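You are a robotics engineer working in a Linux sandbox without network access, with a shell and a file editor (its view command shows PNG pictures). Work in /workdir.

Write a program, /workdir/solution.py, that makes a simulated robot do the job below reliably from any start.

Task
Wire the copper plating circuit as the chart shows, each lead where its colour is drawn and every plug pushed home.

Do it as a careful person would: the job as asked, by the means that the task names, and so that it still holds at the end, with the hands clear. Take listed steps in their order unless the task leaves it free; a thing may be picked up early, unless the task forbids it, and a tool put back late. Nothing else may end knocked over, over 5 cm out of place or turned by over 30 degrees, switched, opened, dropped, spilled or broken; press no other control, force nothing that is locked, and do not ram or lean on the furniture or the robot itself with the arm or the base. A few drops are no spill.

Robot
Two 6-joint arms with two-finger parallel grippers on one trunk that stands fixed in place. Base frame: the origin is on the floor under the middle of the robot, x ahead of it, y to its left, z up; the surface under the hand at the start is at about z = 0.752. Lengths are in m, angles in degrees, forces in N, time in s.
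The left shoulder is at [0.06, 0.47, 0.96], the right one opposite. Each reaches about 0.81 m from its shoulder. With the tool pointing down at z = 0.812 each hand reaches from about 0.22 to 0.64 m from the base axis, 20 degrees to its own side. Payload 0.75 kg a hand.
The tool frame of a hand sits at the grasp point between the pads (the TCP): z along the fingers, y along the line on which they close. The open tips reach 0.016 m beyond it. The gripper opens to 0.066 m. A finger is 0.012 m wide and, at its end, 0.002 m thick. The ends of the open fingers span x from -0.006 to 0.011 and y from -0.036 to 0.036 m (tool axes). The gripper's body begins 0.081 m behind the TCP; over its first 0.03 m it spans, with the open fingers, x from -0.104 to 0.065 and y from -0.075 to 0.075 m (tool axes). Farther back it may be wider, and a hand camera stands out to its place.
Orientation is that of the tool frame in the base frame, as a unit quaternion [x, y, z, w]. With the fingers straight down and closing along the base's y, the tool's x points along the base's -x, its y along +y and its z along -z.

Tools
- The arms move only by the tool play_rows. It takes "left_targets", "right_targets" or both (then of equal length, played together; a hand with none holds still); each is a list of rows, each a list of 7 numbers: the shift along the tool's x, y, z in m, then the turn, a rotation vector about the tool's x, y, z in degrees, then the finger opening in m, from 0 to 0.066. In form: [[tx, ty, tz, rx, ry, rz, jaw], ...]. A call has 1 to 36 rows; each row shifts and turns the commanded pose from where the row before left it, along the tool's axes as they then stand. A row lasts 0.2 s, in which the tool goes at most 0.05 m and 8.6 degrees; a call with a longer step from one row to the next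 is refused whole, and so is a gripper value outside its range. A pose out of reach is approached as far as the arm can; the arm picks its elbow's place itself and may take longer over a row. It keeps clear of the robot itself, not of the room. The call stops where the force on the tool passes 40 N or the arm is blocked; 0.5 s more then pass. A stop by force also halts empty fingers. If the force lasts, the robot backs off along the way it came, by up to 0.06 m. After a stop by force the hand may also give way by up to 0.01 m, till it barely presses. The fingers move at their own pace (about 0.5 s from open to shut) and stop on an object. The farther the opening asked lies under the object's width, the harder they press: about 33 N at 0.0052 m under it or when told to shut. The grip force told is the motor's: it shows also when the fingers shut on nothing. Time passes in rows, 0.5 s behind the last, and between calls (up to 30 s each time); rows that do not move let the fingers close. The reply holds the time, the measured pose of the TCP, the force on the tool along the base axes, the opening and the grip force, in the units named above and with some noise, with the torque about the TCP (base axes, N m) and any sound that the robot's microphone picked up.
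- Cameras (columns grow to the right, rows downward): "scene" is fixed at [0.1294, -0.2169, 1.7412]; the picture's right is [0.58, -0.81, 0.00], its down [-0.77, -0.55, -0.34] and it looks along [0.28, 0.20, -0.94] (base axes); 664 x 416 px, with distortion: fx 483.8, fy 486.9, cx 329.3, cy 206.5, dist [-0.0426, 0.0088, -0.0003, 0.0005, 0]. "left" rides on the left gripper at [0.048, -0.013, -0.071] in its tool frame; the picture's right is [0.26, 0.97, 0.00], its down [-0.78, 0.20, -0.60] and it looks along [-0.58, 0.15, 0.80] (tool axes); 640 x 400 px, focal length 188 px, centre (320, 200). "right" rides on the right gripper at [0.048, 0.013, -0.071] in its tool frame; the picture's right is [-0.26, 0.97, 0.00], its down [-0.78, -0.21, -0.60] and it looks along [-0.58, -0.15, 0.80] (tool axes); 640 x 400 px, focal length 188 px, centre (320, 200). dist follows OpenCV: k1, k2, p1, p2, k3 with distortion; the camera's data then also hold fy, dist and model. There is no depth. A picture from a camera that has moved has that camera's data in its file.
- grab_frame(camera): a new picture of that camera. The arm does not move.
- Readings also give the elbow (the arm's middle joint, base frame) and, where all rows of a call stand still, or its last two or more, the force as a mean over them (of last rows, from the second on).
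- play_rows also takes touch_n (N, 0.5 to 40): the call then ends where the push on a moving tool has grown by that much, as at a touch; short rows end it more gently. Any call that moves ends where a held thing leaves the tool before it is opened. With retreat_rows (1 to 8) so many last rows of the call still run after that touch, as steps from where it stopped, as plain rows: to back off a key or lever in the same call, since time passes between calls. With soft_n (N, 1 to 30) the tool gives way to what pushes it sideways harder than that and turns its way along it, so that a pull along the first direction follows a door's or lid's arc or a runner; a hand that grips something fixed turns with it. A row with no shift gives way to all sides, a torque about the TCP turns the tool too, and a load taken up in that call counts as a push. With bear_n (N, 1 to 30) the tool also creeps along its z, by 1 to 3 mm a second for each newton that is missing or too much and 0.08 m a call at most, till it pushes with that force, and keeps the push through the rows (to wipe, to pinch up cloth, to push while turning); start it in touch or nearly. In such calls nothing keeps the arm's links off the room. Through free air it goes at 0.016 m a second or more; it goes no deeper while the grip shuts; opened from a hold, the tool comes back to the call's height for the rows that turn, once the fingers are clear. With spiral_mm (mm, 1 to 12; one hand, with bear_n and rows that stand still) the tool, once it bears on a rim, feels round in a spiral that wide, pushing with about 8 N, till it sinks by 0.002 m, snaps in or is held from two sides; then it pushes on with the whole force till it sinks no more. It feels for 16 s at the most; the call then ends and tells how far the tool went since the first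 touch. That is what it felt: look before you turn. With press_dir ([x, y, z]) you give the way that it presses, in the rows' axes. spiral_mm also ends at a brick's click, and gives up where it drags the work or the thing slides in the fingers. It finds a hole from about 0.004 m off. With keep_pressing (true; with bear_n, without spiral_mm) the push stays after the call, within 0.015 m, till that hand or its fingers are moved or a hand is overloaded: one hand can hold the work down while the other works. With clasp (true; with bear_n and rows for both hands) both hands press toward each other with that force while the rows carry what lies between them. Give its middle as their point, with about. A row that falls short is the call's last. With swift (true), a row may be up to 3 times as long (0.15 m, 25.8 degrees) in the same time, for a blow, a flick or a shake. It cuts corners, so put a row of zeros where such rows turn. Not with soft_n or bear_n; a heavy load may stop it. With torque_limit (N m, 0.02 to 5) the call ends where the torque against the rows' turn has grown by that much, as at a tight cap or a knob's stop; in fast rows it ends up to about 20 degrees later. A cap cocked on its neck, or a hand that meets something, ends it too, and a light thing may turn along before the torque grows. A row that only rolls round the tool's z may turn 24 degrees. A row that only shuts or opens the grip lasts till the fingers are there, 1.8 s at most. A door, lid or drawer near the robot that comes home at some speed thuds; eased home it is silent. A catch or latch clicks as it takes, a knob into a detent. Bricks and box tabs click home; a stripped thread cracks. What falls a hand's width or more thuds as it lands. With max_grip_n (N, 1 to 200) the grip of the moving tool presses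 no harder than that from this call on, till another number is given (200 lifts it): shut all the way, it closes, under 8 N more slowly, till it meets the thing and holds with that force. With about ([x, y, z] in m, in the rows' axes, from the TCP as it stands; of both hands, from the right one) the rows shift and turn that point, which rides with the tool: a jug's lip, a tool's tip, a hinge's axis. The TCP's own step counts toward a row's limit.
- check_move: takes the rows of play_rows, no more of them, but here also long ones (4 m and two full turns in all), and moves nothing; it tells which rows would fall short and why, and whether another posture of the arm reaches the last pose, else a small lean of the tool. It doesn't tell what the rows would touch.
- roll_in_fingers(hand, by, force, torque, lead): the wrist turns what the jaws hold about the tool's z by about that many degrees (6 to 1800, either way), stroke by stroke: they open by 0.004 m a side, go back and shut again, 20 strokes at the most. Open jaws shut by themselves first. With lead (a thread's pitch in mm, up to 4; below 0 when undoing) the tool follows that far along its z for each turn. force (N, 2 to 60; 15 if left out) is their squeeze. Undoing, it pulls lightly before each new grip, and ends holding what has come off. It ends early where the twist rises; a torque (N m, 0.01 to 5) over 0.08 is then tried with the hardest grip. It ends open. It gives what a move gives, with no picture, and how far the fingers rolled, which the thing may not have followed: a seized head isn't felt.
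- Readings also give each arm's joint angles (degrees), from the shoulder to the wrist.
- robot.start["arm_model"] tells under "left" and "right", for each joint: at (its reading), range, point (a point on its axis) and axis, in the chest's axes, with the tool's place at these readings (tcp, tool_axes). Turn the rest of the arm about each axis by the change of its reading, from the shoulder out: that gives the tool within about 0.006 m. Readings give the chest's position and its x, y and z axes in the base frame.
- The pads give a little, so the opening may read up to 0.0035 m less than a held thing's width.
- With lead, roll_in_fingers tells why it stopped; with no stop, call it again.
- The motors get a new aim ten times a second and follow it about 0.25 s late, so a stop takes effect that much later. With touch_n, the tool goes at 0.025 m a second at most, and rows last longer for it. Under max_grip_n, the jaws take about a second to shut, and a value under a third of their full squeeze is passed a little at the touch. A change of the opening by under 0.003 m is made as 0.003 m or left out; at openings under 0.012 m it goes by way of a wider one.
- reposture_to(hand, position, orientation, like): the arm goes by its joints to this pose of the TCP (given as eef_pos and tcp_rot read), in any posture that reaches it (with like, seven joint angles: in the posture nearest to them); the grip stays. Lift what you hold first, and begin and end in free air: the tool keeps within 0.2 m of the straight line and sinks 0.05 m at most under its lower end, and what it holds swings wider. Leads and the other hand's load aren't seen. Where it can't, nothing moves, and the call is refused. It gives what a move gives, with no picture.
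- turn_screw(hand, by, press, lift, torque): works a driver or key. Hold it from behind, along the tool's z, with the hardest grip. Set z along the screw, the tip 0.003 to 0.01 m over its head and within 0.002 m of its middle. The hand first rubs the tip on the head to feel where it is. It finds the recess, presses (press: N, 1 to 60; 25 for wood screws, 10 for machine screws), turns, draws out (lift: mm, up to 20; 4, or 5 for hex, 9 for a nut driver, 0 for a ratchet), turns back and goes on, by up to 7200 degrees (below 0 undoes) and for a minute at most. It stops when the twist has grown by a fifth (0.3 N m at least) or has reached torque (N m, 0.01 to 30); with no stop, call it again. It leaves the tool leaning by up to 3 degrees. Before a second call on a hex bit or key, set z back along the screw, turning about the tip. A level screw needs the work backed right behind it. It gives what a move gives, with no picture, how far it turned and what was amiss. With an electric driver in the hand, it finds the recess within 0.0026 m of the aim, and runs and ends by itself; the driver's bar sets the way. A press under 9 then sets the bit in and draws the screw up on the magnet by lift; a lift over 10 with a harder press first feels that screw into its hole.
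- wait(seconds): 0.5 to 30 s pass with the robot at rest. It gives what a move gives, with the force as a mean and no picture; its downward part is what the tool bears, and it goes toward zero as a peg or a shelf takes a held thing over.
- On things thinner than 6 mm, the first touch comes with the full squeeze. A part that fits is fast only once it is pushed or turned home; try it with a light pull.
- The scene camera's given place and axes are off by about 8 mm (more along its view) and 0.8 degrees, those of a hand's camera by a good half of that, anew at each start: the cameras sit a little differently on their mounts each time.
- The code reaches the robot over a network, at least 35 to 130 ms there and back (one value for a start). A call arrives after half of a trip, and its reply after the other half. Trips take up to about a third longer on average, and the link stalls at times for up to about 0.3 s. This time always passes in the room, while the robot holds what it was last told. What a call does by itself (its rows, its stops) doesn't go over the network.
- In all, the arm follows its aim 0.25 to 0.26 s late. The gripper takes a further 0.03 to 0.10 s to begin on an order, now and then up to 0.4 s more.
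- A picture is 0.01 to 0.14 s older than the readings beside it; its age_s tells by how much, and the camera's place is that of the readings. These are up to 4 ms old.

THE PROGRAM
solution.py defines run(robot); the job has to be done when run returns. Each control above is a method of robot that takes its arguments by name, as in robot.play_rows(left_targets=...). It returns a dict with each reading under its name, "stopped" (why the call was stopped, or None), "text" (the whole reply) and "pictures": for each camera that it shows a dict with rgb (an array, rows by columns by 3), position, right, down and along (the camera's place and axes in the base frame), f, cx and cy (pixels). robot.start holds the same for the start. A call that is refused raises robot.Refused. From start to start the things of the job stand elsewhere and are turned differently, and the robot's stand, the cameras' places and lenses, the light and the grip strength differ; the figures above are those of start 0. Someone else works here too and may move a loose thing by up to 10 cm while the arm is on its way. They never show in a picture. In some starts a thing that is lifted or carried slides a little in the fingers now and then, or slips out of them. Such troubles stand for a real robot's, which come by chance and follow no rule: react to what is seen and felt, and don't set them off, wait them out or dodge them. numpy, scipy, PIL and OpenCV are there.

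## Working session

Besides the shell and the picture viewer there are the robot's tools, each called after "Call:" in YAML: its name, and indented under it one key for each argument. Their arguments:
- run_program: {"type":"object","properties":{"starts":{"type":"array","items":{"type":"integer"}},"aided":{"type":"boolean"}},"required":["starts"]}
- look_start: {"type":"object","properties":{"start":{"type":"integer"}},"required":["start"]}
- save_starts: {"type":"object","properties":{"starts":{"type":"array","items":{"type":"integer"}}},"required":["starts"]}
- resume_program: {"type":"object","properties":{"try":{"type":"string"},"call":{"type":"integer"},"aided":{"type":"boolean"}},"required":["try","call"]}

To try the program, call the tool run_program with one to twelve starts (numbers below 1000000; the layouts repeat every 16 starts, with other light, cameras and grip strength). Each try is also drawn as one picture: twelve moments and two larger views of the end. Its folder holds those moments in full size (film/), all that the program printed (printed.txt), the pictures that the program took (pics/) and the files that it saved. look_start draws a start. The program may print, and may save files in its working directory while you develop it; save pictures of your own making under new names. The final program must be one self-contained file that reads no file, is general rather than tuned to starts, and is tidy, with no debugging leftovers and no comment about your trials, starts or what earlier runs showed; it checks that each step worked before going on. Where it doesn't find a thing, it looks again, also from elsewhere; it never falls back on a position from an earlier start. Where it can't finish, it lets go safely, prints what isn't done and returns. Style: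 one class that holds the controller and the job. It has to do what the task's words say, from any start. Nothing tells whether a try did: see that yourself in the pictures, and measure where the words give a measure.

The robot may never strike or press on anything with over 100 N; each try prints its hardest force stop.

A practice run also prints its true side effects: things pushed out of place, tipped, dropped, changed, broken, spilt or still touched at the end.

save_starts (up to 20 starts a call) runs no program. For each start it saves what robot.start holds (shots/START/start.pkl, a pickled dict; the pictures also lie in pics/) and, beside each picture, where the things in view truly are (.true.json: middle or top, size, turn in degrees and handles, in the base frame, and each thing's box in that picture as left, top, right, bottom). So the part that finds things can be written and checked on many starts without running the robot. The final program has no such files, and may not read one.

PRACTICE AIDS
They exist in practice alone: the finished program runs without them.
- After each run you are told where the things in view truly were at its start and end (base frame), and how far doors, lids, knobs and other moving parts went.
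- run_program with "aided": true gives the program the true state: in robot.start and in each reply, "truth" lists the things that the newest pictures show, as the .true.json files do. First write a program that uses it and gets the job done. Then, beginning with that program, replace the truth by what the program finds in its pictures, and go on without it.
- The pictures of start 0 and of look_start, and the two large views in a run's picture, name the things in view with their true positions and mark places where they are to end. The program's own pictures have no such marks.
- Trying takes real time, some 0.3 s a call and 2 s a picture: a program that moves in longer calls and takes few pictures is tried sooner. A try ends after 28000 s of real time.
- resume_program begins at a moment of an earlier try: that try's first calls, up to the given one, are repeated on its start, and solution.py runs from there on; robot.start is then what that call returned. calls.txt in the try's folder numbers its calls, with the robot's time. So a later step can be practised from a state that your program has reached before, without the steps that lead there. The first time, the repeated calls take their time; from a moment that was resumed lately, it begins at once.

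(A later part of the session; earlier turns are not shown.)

Call:
run_program:
  starts: [145,147,148,150,151,152,155,156,158,159,160,165]
  aided: true

```text
start 145: the program ran to its end; ended at 712 s after 584 calls; force stops 0; side effects: none; picture: runs/019_start145/film.png
truly, at the start (base frame, m): red test lead middle [0.535, 0.163, 0.743]; red banana plug middle [0.388, 0.147, 0.747], turned -83.0 degrees; red banana plug middle [0.406, 0.106, 0.747], turned -80.0 degrees; yellow test lead middle [0.487, -0.371, 0.743]; yellow banana plug middle [0.36, -0.3, 0.747], turned -111.0 degrees; yellow banana plug middle [0.345, -0.341, 0.747], turned -111.0 degrees; blue test lead middle [0.531, 0.174, 0.744]; blue banana plug middle [0.415, 0.241, 0.747], turned -102.0 degrees; blue banana plug middle [0.375, 0.193, 0.747], turned -103.0 degrees; black test lead middle [0.454, -0.437, 0.743]; black banana plug middle [0.316, -0.392, 0.747], turned -99.0 degrees; black banana plug middle [0.309, -0.436, 0.747], turned -99.0 degrees; centrifuge rotor middle [0.385, -0.575, 0.761], turned -90.0 degrees
truly, at the end (base frame, m): red test lead middle [0.596, -0.088, 0.822]; red banana plug middle [0.515, -0.152, 0.81], turned -88.0 degrees; red banana plug middle [0.515, -0.048, 0.836], turned 66.0 degrees; yellow test lead middle [0.468, -0.253, 0.808]; yellow banana plug middle [0.515, -0.21, 0.81], turned -89.0 degrees; yellow banana plug middle [0.376, -0.21, 0.8], turned -46.0 degrees; blue test lead middle [0.443, -0.093, 0.823]; blue banana plug middle [0.376, -0.048, 0.828], turned -150.0 degrees; blue banana plug middle [0.376, -0.152, 0.8], turned -130.0 degrees; black test lead middle [0.5, -0.055, 0.848]; black banana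 plug middle [0.515, 0.01, 0.836], turned -77.0 degrees; black banana plug middle [0.376, 0.01, 0.828], turned -137.0 degrees; centrifuge rotor middle [0.385, -0.575, 0.761], turned -90.0 degrees; centrifuge lid middle [0.605, -0.575, 0.777], turned -90.0 degrees; red bottle cap middle [0.565, 0.488, 0.76], turned -90.0 degrees; bench centrifuge middle [0.495, -0.775, 0.796], turned -90.0 degrees
 home 8, calls 584, clock 712, real 1420 ['yellow lead: the pin did not find the hole']

start 147: the program ran to its end; ended at 617 s after 452 calls; force stops 0; side effects: none; picture: runs/019_start147/film.png
truly, at the start (base frame, m): red test lead middle [0.481, 0.182, 0.743]; red banana plug middle [0.335, 0.19, 0.747], turned -86.0 degrees; red banana plug middle [0.34, 0.146, 0.747], turned -85.0 degrees; yellow test lead middle [0.42, -0.262, 0.742]; yellow banana plug middle [0.273, -0.245, 0.747], turned -80.0 degrees; yellow banana plug middle [0.281, -0.288, 0.747], turned -80.0 degrees; blue test lead middle [0.476, 0.229, 0.743]; blue banana plug middle [0.336, 0.273, 0.747], turned -101.0 degrees; blue banana plug middle [0.333, 0.228, 0.747], turned -95.0 degrees; black test lead middle [0.578, -0.331, 0.743]; black banana plug middle [0.433, -0.335, 0.747], turned -80.0 degrees; black banana plug middle [0.441, -0.378, 0.747], turned -80.0 degrees; centrifuge rotor middle [0.335, -0.525, 0.761], turned -90.0 degrees; centrifuge lid middle [0.555, -0.525, 0.777], turned -90.0 degrees
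truly, at the end (base frame, m): red test lead middle [0.541, -0.026, 0.811]; red banana plug middle [0.465, 0.002, 0.836], turned -51.0 degrees; red banana plug middle [0.465, -0.102, 0.81], turned -119.0 degrees; yellow test lead middle [0.436, -0.223, 0.802]; yellow banana plug middle [0.465, -0.16, 0.81], turned -88.0 degrees; yellow banana plug middle [0.326, -0.16, 0.8], turned -60.0 degrees; blue test lead middle [0.37, -0.049, 0.817]; blue banana plug middle [0.326, 0.002, 0.828], turned -77.0 degrees; blue banana plug middle [0.326, -0.102, 0.8], turned -21.0 degrees; black test lead middle [0.445, 0.012, 0.845]; black banana plug middle [0.465, 0.06, 0.836], turned -66.0 degrees; black banana plug middle [0.326, 0.06, 0.828], turned -23.0 degrees; centrifuge rotor middle [0.335, -0.525, 0.761], turned -90.0 degrees; centrifuge lid middle [0.555, -0.525, 0.777], turned -90.0 degrees; red bottle cap middle [0.515, 0.538, 0.76], turned -90.0 degrees; bench centrifuge middle [0.445, -0.725, 0.796], turned -90.0 degrees
 home 8, calls 452, clock 617, real 1193 ['blue lead: the grip on the plug does not suit load out']

start 148: the program ran to its end; ended at 506 s after 370 calls; force stops 0; side effects: none; picture: runs/019_start148/film.png
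truly, at the start (base frame, m): red test lead middle [0.405, 0.16, 0.743]; red banana plug middle [0.262, 0.186, 0.747], turned -92.0 degrees; red banana plug middle [0.26, 0.143, 0.747], turned -92.0 degrees; yellow test lead middle [0.517, -0.26, 0.743]; yellow banana plug middle [0.372, -0.273, 0.747], turned -76.0 degrees; yellow banana plug middle [0.382, -0.316, 0.747], turned -76.0 degrees; blue test lead middle [0.479, 0.286, 0.743]; blue banana plug middle [0.334, 0.279, 0.747], turned -79.0 degrees; blue banana plug middle [0.342, 0.235, 0.747], turned -79.0 degrees; black test lead middle [0.523, -0.413, 0.742]; black banana plug middle [0.39, -0.375, 0.747], turned -110.0 degrees; black banana plug middle [0.375, -0.417, 0.747], turned -110.0 degrees
truly, at the end (base frame, m): red test lead middle [0.543, -0.052, 0.817]; red banana plug middle [0.465, -0.102, 0.81], turned -125.0 degrees; red banana plug middle [0.465, 0.002, 0.836], turned 87.0 degrees; yellow test lead middle [0.438, -0.223, 0.801]; yellow banana plug middle [0.465, -0.16, 0.81], turned -89.0 degrees; yellow banana plug middle [0.326, -0.16, 0.8], turned -103.0 degrees; blue test lead middle [0.395, -0.028, 0.825]; blue banana plug middle [0.326, 0.002, 0.828], turned -130.0 degrees; blue banana plug middle [0.326, -0.102, 0.8], turned -110.0 degrees; black test lead middle [0.459, 0.017, 0.851]; black banana plug middle [0.465, 0.06, 0.836], turned -66.0 degrees; black banana plug middle [0.326, 0.06, 0.828], turned -25.0 degrees; centrifuge rotor middle [0.335, -0.525, 0.761], turned -90.0 degrees; centrifuge lid middle [0.555, -0.525, 0.777], turned -90.0 degrees; red bottle cap middle [0.515, 0.538, 0.76], turned -90.0 degrees; bench centrifuge middle [0.445, -0.725, 0.796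], turned -90.0 degrees
 home 8, calls 370, clock 506, real 976 []

start 150: the program ran to its end; ended at 601 s after 480 calls; force stops 0; side effects: none; picture: runs/019_start150/film.png
truly, at the start (base frame, m): red test lead middle [0.539, 0.125, 0.742]; red banana plug middle [0.399, 0.15, 0.747], turned -95.0 degrees; red banana plug middle [0.395, 0.107, 0.747], turned -95.0 degrees; yellow test lead middle [0.488, -0.326, 0.743]; yellow banana plug middle [0.343, -0.309, 0.747], turned -88.0 degrees; yellow banana plug middle [0.345, -0.352, 0.747], turned -88.0 degrees; blue test lead middle [0.474, 0.188, 0.742]; blue banana plug middle [0.344, 0.222, 0.747], turned -114.0 degrees; blue banana plug middle [0.327, 0.181, 0.747], turned -114.0 degrees; black test lead middle [0.618, -0.45, 0.743]; black banana plug middle [0.491, -0.38, 0.747], turned -110.0 degrees; black banana plug middle [0.476, -0.421, 0.747], turned -110.0 degrees; centrifuge rotor middle [0.385, -0.575, 0.761], turned -90.0 degrees; centrifuge lid middle [0.605, -0.575, 0.777], turned -90.0 degrees
truly, at the end (base frame, m): red test lead middle [0.543, -0.047, 0.84]; red banana plug middle [0.515, -0.152, 0.81], turned -115.0 degrees; red banana plug middle [0.515, -0.048, 0.836], turned 19.0 degrees; yellow test lead middle [0.498, -0.255, 0.807]; yellow banana plug middle [0.515, -0.21, 0.81], turned -89.0 degrees; yellow banana plug middle [0.376, -0.21, 0.8], turned -5.0 degrees; blue test lead middle [0.414, -0.133, 0.841]; blue banana plug middle [0.376, -0.048, 0.828], turned -10.0 degrees; blue banana plug middle [0.376, -0.152, 0.801], turned 0.0 degrees; black test lead middle [0.491, -0.046, 0.837]; black banana plug middle [0.515, 0.01,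 0.838], turned -74.0 degrees; black banana plug middle [0.376, 0.01, 0.828], turned -45.0 degrees; centrifuge rotor middle [0.385, -0.575, 0.761], turned -90.0 degrees; centrifuge lid middle [0.605, -0.575, 0.777], turned -90.0 degrees; red bottle cap middle [0.565, 0.488, 0.76], turned -90.0 degrees; bench centrifuge middle [0.495, -0.775, 0.796], turned -90.0 degrees
 home 8, calls 480, clock 601, real 1250 ['blue lead: the fingers did not get the plug']

start 151: the program ran to its end; ended at 521 s after 395 calls; force stops 0; side effects: none; picture: runs/019_start151/film.png
truly, at the start (base frame, m): red test lead middle [0.526, 0.115, 0.743]; red banana plug middle [0.386, 0.155, 0.747], turned -97.0 degrees; red banana plug middle [0.381, 0.111, 0.747], turned -97.0 degrees; yellow test lead middle [0.465, -0.329, 0.743]; yellow banana plug middle [0.325, -0.309, 0.747], turned -88.0 degrees; yellow banana plug middle [0.317, -0.354, 0.747], turned -86.0 degrees; blue test lead middle [0.381, 0.175, 0.742]; blue banana plug middle [0.288, 0.145, 0.747], turned -120.0 degrees; blue banana plug middle [0.267, 0.107, 0.747], turned -120.0 degrees; black test lead middle [0.494, -0.375, 0.743]; black banana plug middle [0.357, -0.423, 0.747], turned -62.0 degrees; black banana plug middle [0.377, -0.462, 0.747], turned -62.0 degrees
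truly, at the end (base frame, m): red test lead middle [0.543, -0.096, 0.815]; red banana plug middle [0.465, -0.048, 0.836], turned -66.0 degrees; red banana plug middle [0.465, -0.152, 0.81], turned -178.0 degrees; yellow test lead middle [0.448, -0.263, 0.804]; yellow banana plug middle [0.465, -0.21, 0.81], turned -89.0 degrees; yellow banana plug middle [0.326, -0.21, 0.8], turned -46.0 degrees; blue test lead middle [0.276, -0.089, 0.809]; blue banana plug middle [0.326, -0.152, 0.8], turned -87.0 degrees; blue banana plug middle [0.326, -0.048, 0.828], turned 56.0 degrees; black test lead middle [0.452, -0.044, 0.845]; black banana plug middle [0.465, 0.01, 0.836], turned -79.0 degrees; black banana plug middle [0.326, 0.01, 0.828], turned -45.0 degrees; centrifuge rotor middle [0.335, -0.575, 0.761], turned -90.0 degrees; centrifuge lid middle [0.555, -0.575, 0.777], turned -90.0 degrees; red bottle cap middle [0.515, 0.488, 0.76], turned -90.0 degrees; bench centrifuge middle [0.445, -0.775, 0.796], turned -90.0 degrees
 home 8, calls 395, clock 521, real 1008 []

start 152: the program ran to its end; ended at 1176 s after 825 calls; force stops 1, the hardest at 40 N; side effects: none; picture: runs/019_start152/film.png
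truly, at the start (base frame, m): red test lead middle [0.474, 0.199, 0.742]; red banana plug middle [0.341, 0.243, 0.747], turned -110.0 degrees; red banana plug middle [0.326, 0.202, 0.747], turned -110.0 degrees; yellow test lead middle [0.456, -0.26, 0.743]; yellow banana plug middle [0.326, -0.195, 0.747], turned -108.0 degrees; yellow banana plug middle [0.312, -0.237, 0.747], turned -108.0 degrees; blue test lead middle [0.583, 0.28, 0.743]; blue banana plug middle [0.447, 0.331, 0.747], turned -102.0 degrees; blue banana plug middle [0.438, 0.288, 0.747], turned -102.0 degrees; black test lead middle [0.584, -0.339, 0.742]; black banana plug middle [0.445, -0.329, 0.747], turned -96.0 degrees; black banana plug middle [0.44, -0.373, 0.747], turned -96.0 degrees
truly, at the end (base frame, m): red test lead middle [0.504, 0.099, 0.804]; red banana plug middle [0.516, -0.051, 0.818], turned -65.0 degrees; red banana plug middle [0.33, 0.184, 0.747], turned 82.0 degrees; yellow test lead middle [0.494, -0.164, 0.803]; yellow banana plug middle [0.515, -0.11, 0.81], turned -90.0 degrees; yellow banana plug middle [0.376, -0.11, 0.8], turned -90.0 degrees; blue test lead middle [0.47, 0.024, 0.847]; blue banana plug middle [0.376, 0.052, 0.828], turned -46.0 degrees; blue banana plug middle [0.376, -0.052, 0.8], turned -116.0 degrees; black test lead middle [0.48, 0.064, 0.858]; black banana plug middle [0.515, 0.11, 0.836], turned -75.0 degrees; black banana plug middle [0.376, 0.11, 0.828], turned 42.0 degrees; centrifuge rotor middle [0.385, -0.475, 0.761], turned -90.0 degrees; centrifuge lid middle [0.605, -0.475, 0.777], turned -90.0 degrees; red bottle cap middle [0.565, 0.588, 0.76], turned -90.0 degrees; bench centrifuge middle [0.495, -0.675, 0.796], turned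 -90.0 degrees
 home 6, calls 825, clock 1176, real 1822 ['red lead: the right arm was stopped: stopped in row 3 (right hand): th', 'right arm: the right arm was stopped: stopped in row 5 (right hand): t', 'red lead: no plug was found within reach', 'red lead: no plug was found within reach', 'red lead: no plug was found within reach']

start 155: the program ran to its end; ended at 486 s after 364 calls; force stops 0; side effects: none; picture: runs/019_start155/film.png
truly, at the start (base frame, m): red test lead middle [0.446, 0.203, 0.744]; red banana plug middle [0.301, 0.195, 0.747], turned -78.0 degrees; red banana plug middle [0.309, 0.151, 0.747], turned -75.0 degrees; yellow test lead middle [0.562, -0.263, 0.743]; yellow banana plug middle [0.416, -0.26, 0.747], turned -83.0 degrees; yellow banana plug middle [0.423, -0.303, 0.747], turned -84.0 degrees; blue test lead middle [0.544, 0.276, 0.743]; blue banana plug middle [0.38, 0.295, 0.747], turned -90.0 degrees; blue banana plug middle [0.431, 0.249, 0.747], turned -108.0 degrees; black test lead middle [0.412, -0.296, 0.743]; black banana plug middle [0.269, -0.272, 0.747], turned -91.0 degrees; black banana plug middle [0.268, -0.316, 0.747], turned -91.0 degrees; centrifuge rotor middle [0.335, -0.525, 0.761], turned -90.0 degrees; centrifuge lid middle [0.555, -0.525, 0.777], turned -90.0 degrees
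truly, at the end (base frame, m): red test lead middle [0.544, -0.053, 0.817]; red banana plug middle [0.465, -0.102, 0.81], turned -124.0 degrees; red banana plug middle [0.465, 0.002, 0.836], turned 83.0 degrees; yellow test lead middle [0.441, -0.173, 0.811]; yellow banana plug middle [0.326, -0.16, 0.8], turned 166.0 degrees; yellow banana plug middle [0.465, -0.16, 0.81], turned -90.0 degrees; blue test lead middle [0.395, -0.026, 0.823]; blue banana plug middle [0.326, 0.002, 0.828], turned -126.0 degrees; blue banana plug middle [0.326, -0.102, 0.8], turned -93.0 degrees; black test lead middle [0.447, -0.004, 0.852]; black banana plug middle [0.465, 0.06, 0.836], turned -65.0 degrees; black banana plug middle [0.326, 0.06, 0.828], turned -109.0 degrees; centrifuge rotor middle [0.335, -0.525, 0.761], turned -90.0 degrees; centrifuge lid middle [0.555, -0.525, 0.777], turned -90.0 degrees; red bottle cap middle [0.515, 0.538, 0.76], turned -90.0 degrees; bench centrifuge middle [0.445, -0.725, 0.796], turned -90.0 degrees
 home 8, calls 364, clock 486, real 907 []

start 156: the program ran to its end; ended at 544 s after 396 calls; force stops 0; side effects: none; picture: runs/019_start156/film.png
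truly, at the start (base frame, m): red test lead middle [0.522, 0.131, 0.743]; red banana plug middle [0.38, 0.102, 0.747], turned -69.0 degrees; red banana plug middle [0.394, 0.06, 0.747], turned -68.0 degrees; yellow test lead middle [0.484, -0.357, 0.743]; yellow banana plug middle [0.339, -0.362, 0.747], turned -79.0 degrees; yellow banana plug middle [0.347, -0.405, 0.747], turned -79.0 degrees; blue test lead middle [0.422, 0.162, 0.743]; blue banana plug middle [0.275, 0.17, 0.747], turned -85.0 degrees; blue banana plug middle [0.282, 0.126, 0.747], turned -84.0 degrees; black test lead middle [0.509, -0.515, 0.742]; black banana plug middle [0.381, -0.475, 0.747], turned -118.0 degrees; black banana plug middle [0.361, -0.514, 0.747], turned -118.0 degrees; centrifuge lid middle [0.555, -0.625, 0.777], turned -90.0 degrees; centrifuge rotor middle [0.335, -0.625, 0.761], turned -90.0 degrees; wiring chart middle [0.751, -0.158, 0.873], turned -79.0 degrees
truly, at the end (base frame, m): red test lead middle [0.543, -0.152, 0.818]; red banana plug middle [0.465, -0.202, 0.81], turned -130.0 degrees; red banana plug middle [0.465, -0.098, 0.835], turned 61.0 degrees; yellow test lead middle [0.44, -0.323, 0.803]; yellow banana plug middle [0.465, -0.26, 0.81], turned -94.0 degrees; yellow banana plug middle [0.326, -0.26, 0.8], turned -105.0 degrees; blue test lead middle [0.388, -0.132, 0.819]; blue banana plug middle [0.326, -0.098, 0.828], turned -165.0 degrees; blue banana plug middle [0.326, -0.202, 0.8], turned -93.0 degrees; black test lead middle [0.457, -0.095, 0.852]; black banana plug middle [0.465, -0.04, 0.836], turned -110.0 degrees; black banana plug middle [0.326, -0.04, 0.828], turned -67.0 degrees; centrifuge rotor middle [0.335, -0.625, 0.761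], turned -90.0 degrees; centrifuge lid middle [0.555, -0.625, 0.777], turned -90.0 degrees; red bottle cap middle [0.515, 0.438, 0.76], turned -90.0 degrees; bench centrifuge middle [0.445, -0.825, 0.796], turned -90.0 degrees
 home 8, calls 396, clock 544, real 1027 []

start 158: the program ran to its end; ended at 947 s after 800 calls; force stops 0; side effects: none; picture: runs/019_start158/film.png
truly, at the start (base frame, m): red test lead middle [0.428, 0.114, 0.743]; red banana plug middle [0.284, 0.089, 0.747], turned -72.0 degrees; red banana plug middle [0.298, 0.047, 0.747], turned -72.0 degrees; yellow test lead middle [0.526, -0.362, 0.743]; yellow banana plug middle [0.381, -0.348, 0.747], turned -85.0 degrees; yellow banana plug middle [0.384, -0.392, 0.747], turned -82.0 degrees; blue test lead middle [0.515, 0.153, 0.743]; blue banana plug middle [0.371, 0.173, 0.747], turned -89.0 degrees; blue banana plug middle [0.371, 0.135, 0.747], turned -88.0 degrees; black test lead middle [0.448, -0.376, 0.743]; black banana plug middle [0.301, -0.368, 0.747], turned -86.0 degrees; black banana plug middle [0.31, -0.412, 0.747], turned -87.0 degrees; wiring chart middle [0.731, -0.263, 0.873], turned -87.0 degrees
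truly, at the end (base frame, m): red test lead middle [0.544, -0.147, 0.819]; red banana plug middle [0.465, -0.202, 0.81], turned -127.0 degrees; red banana plug middle [0.465, -0.098, 0.836], turned 60.0 degrees; yellow test lead middle [0.428, -0.314, 0.799]; yellow banana plug middle [0.326, -0.26, 0.8], turned 36.0 degrees; yellow banana plug middle [0.465, -0.26, 0.81], turned -99.0 degrees; blue test lead middle [0.372, -0.144, 0.81]; blue banana plug middle [0.326, -0.202, 0.8], turned 72.0 degrees; blue banana plug middle [0.326, -0.098, 0.828], turned 0.0 degrees; black test lead middle [0.441, -0.11, 0.852]; black banana plug middle [0.465, -0.04, 0.836], turned -90.0 degrees; black banana plug middle [0.326, -0.04, 0.828], turned -90.0 degrees; centrifuge rotor middle [0.335, -0.625, 0.761], turned -90.0 degrees; centrifuge lid middle [0.555, -0.625, 0.777], turned -90.0 degrees; red bottle cap middle [0.515, 0.438, 0.76], turned -90.0 degrees; bench centrifuge middle [0.445, -0.825, 0.796], turned -90.0 degrees
 home 8, calls 800, clock 947, real 1733 ['blue lead: the left arm was stopped: stopped in row 3 (left hand): the', 'blue lead: the left arm was stopped: out of reach']

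start 159: the program ran to its end; ended at 565 s after 402 calls; force stops 0; side effects: none; picture: runs/019_start159/film.png
truly, at the start (base frame, m): red test lead middle [0.497, 0.18, 0.742]; red banana plug middle [0.357, 0.203, 0.747], turned -87.0 degrees; red banana plug middle [0.359, 0.159, 0.747], turned -87.0 degrees; yellow test lead middle [0.526, -0.365, 0.743]; yellow banana plug middle [0.413, -0.273, 0.747], turned -121.0 degrees; yellow banana plug middle [0.391, -0.313, 0.747], turned -122.0 degrees; blue test lead middle [0.389, 0.237, 0.742]; blue banana plug middle [0.273, 0.196, 0.747], turned -89.0 degrees; blue banana plug middle [0.273, 0.152, 0.747], turned -89.0 degrees; black test lead middle [0.415, -0.361, 0.743]; black banana plug middle [0.296, -0.279, 0.747], turned -116.0 degrees; black banana plug middle [0.275, -0.317, 0.747], turned -116.0 degrees
truly, at the end (base frame, m): red test lead middle [0.544, -0.056, 0.814]; red banana plug middle [0.465, 0.002, 0.836], turned -93.0 degrees; red banana plug middle [0.465, -0.102, 0.81], turned -124.0 degrees; yellow test lead middle [0.445, -0.218, 0.802]; yellow banana plug middle [0.465, -0.16, 0.81], turned -89.0 degrees; yellow banana plug middle [0.326, -0.16, 0.8], turned -59.0 degrees; blue test lead middle [0.404, -0.043, 0.834]; blue banana plug middle [0.326, -0.102, 0.8], turned -104.0 degrees; blue banana plug middle [0.326, 0.002, 0.828], turned -46.0 degrees; black test lead middle [0.446, -0.004, 0.851]; black banana plug middle [0.465, 0.06, 0.836], turned -66.0 degrees; black banana plug middle [0.326, 0.06, 0.828], turned -62.0 degrees; centrifuge rotor middle [0.335, -0.525, 0.761], turned -90.0 degrees; centrifuge lid middle [0.555, -0.525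, 0.777], turned -90.0 degrees; red bottle cap middle [0.515, 0.538, 0.76], turned -90.0 degrees; bench centrifuge middle [0.445, -0.725, 0.796], turned -90.0 degrees
 home 8, calls 402, clock 565, real 1097 []

start 160: the program ran to its end; ended at 433 s after 338 calls; force stops 0; side effects: none; picture: runs/019_start160/film.png
truly, at the start (base frame, m): red test lead middle [0.518, 0.172, 0.742]; red banana plug middle [0.385, 0.221, 0.747], turned -108.0 degrees; red banana plug middle [0.371, 0.179, 0.747], turned -108.0 degrees; yellow test lead middle [0.406, -0.293, 0.743]; yellow banana plug middle [0.265, -0.257, 0.747], turned -96.0 degrees; yellow banana plug middle [0.261, -0.3, 0.747], turned -96.0 degrees; blue test lead middle [0.387, 0.249, 0.742]; blue banana plug middle [0.298, 0.222, 0.747], turned -126.0 degrees; blue banana plug middle [0.272, 0.187, 0.747], turned -126.0 degrees; black test lead middle [0.563, -0.408, 0.742]; black banana plug middle [0.427, -0.37, 0.747], turned -106.0 degrees; black banana plug middle [0.415, -0.412, 0.747], turned -106.0 degrees; wiring chart middle [0.696, -0.11, 0.873], turned -90.0 degrees; centrifuge rotor middle [0.335, -0.525, 0.761], turned -90.0 degrees
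truly, at the end (base frame, m): red test lead middle [0.54, -0.042, 0.818]; red banana plug middle [0.465, 0.002, 0.836], turned -112.0 degrees; red banana plug middle [0.465, -0.102, 0.81], turned -120.0 degrees; yellow test lead middle [0.434, -0.222, 0.806]; yellow banana plug middle [0.465, -0.16, 0.81], turned -90.0 degrees; yellow banana plug middle [0.326, -0.16, 0.8], turned -14.0 degrees; blue test lead middle [0.396, -0.044, 0.812]; blue banana plug middle [0.326, -0.102, 0.8], turned -120.0 degrees; blue banana plug middle [0.326, 0.002, 0.828], turned -71.0 degrees; black test lead middle [0.456, 0.018, 0.849]; black banana plug middle [0.465, 0.06, 0.836], turned -66.0 degrees; black banana plug middle [0.326, 0.06, 0.828], turned -16.0 degrees; centrifuge rotor middle [0.335, -0.525, 0.761], turned -90.0 degrees; centrifuge lid middle [0.555, -0.525, 0.777], turned -90.0 degrees; red bottle cap middle [0.515, 0.538, 0.76], turned -90.0 degrees; bench centrifuge middle [0.445, -0.725, 0.796], turned -90.0 degrees
 home 8, calls 338, clock 433, real 841 []

start 165: the program ran to its end; ended at 440 s after 341 calls; force stops 0; side effects: none; picture: runs/019_start165/film.png
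truly, at the start (base frame, m): red test lead middle [0.48, 0.239, 0.743]; red banana plug middle [0.335, 0.242, 0.747], turned -83.0 degrees; red banana plug middle [0.341, 0.2, 0.747], turned -78.0 degrees; yellow test lead middle [0.427, -0.249, 0.743]; yellow banana plug middle [0.292, -0.195, 0.747], turned -103.0 degrees; yellow banana plug middle [0.282, -0.237, 0.747], turned -103.0 degrees; blue test lead middle [0.46, 0.329, 0.743]; blue banana plug middle [0.31, 0.347, 0.747], turned -97.0 degrees; blue banana plug middle [0.326, 0.3, 0.747], turned -80.0 degrees; black test lead middle [0.485, -0.354, 0.742]; black banana plug middle [0.359, -0.302, 0.747], turned -118.0 degrees; black banana plug middle [0.338, -0.341, 0.747], turned -118.0 degrees; centrifuge rotor middle [0.335, -0.475, 0.761], turned -90.0 degrees
truly, at the end (base frame, m): red test lead middle [0.545, 0.004, 0.819]; red banana plug middle [0.465, 0.052, 0.836], turned -88.0 degrees; red banana plug middle [0.465, -0.052, 0.81], turned -114.0 degrees; yellow test lead middle [0.443, -0.168, 0.802]; yellow banana plug middle [0.326, -0.11, 0.8], turned -114.0 degrees; blue test lead middle [0.396, 0.012, 0.822]; blue banana plug middle [0.326, 0.052, 0.828], turned -120.0 degrees; blue banana plug middle [0.326, -0.052, 0.8], turned -125.0 degrees; black test lead middle [0.456, 0.067, 0.851]; black banana plug middle [0.465, 0.11, 0.836], turned -61.0 degrees; black banana plug middle [0.326, 0.11, 0.828], turned -10.0 degrees; centrifuge rotor middle [0.335, -0.475, 0.761], turned -90.0 degrees; centrifuge lid middle [0.555, -0.475, 0.777], turned -90.0 degrees; red bottle cap middle [0.515, 0.588, 0.76], turned -90.0 degrees; bench centrifuge middle [0.445, -0.675, 0.796],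 turned -90.0 degrees
 home 8, calls 341, clock 440, real 840 []
```

```bash
cd /workdir; ls; ls dev dev/src runs | head -150; wc dev/src/*; cat dev/sm.sh; cat dev/final.sh; cat dev/build.sh; cat solution.py
```

```text
dev
pics
runs
shots
solution.py
start0
view
dev:
__pycache__
ba.py
build.sh
c_old.py
c_old2.py
dbg.py
e_old.py
ev.py
fba.py
final.py
final.sh
fing.py
head5.py
head_full.py
job.py
kin.py
layouts.pkl
mont.py
mot.py
rough.py
sm.sh
src
t1.pkl
t1.py
t10.py
t11.py
t12.py
t13.py
t14.py
t15.py
t16.py
t17.py
t18.py
t19.py
t2.pkl
t2.py
t20.py
t21.py
t22.py
t23.py
t24.py
t25.py
t26.py
t27.py
t28.py
t29.py
t3.py
t30.pkl
t30.py
t31.py
t32.py
t33.py
t34.py
t35.py
t36.py
t37.py
t38.py
t4.py
t5.py
t6.py
t7.py
t8.py
t9.py
vis.py
zoom.py

dev/src:
a_geometry.py
b_vision.py
c_plugs.py
d_plan.py
e_job.py

runs:
002_start0
003_start0
004_start5
005_start5
006_start5
007_start5
008_start5
009_start5
010_start12
010_start5
011_start100
011_start101
011_start102
011_start103
011_start104
011_start105
011_start106
011_start107
011_start108
011_start109
012_start101
012_start112
013_start101
014_start101
015_start101
015_start112
015_start114
015_start115
016_start114
016_start115
016_start130
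016_start131
017_start114
017_start115
017_start130
017_start131
018_start146
018_start153
018_start154
018_start157
019_start145
019_start147
019_start148
019_start150
019_start151
019_start152
019_start155
019_start156
019_start158
019_start159
019_start160
019_start165
  132   828  5828 dev/src/a_geometry.py
  221  1464 11696 dev/src/b_vision.py
  230  1738 12886 dev/src/c_plugs.py
   68   431  3075 dev/src/d_plan.py
  655  4152 34858 dev/src/e_job.py
 1306  8613 68343 total
# short story of a run
grep "CHECKP\|lead: \| arm: \|\* landing\|\* held\|pecked\|\* standing\|snap\|stopped\|heard\|Error\|reach" /workdir/runs/$1/log.txt | python3 -c "
import sys,re
out=''
for l in sys.stdin:
    l=l.rstrip()
    if 'CHECKP' in l: out+='\n'+l[11:]+':'
    elif '* held' in l: m=re.search(r'ang ([\d.-]+).*q ([\d.]+) (SLID)?',l);out+=' h%.0f/%s%s'%(float(m[1]),m[2][1:],'!SLID' if m[3] else '')
    elif 'pecked' in l: out+=' p%.0f'%float(re.findall(r'-?\d+\.\d*',l)[2])
    elif '* standing' in l: m=re.search(r' q ([\d.]+).*gap (.*)',l);out+=' s%s/%s'%(m[2],m[1][1:])
    elif 'snap' in l: out+=' SNAP(%s %.0fN)'%(l.split()[0],float(re.search(r'F \[.*?, .*?, (.*?)\]',l)[1]))
    elif l.startswith('#'): out+=' {'+l.split()[0]+' '+re.sub(r'.* w [\d.]+ [\d.-]+','',l).strip()[:150]+'}'
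    else: out+=' <'+l[:90]+'>'
print(out)"
cd /workdir/dev; sh build.sh; grep -v "^ *self\.note(" job.py > final.py; printf '\n\ndef run(robot):\n    Wiring(robot).wire()\n' >> final.py; python3 -c "import final"; awk 'length>120{print FILENAME": "FNR": "length}' final.py | wc -l
cd /workdir/dev/src; cat [a-z]_*.py > ../job.py
import sys
sys.path.insert(0, '/workdir/dev')
from dbg import *
def run(robot):
    harness(robot)
```

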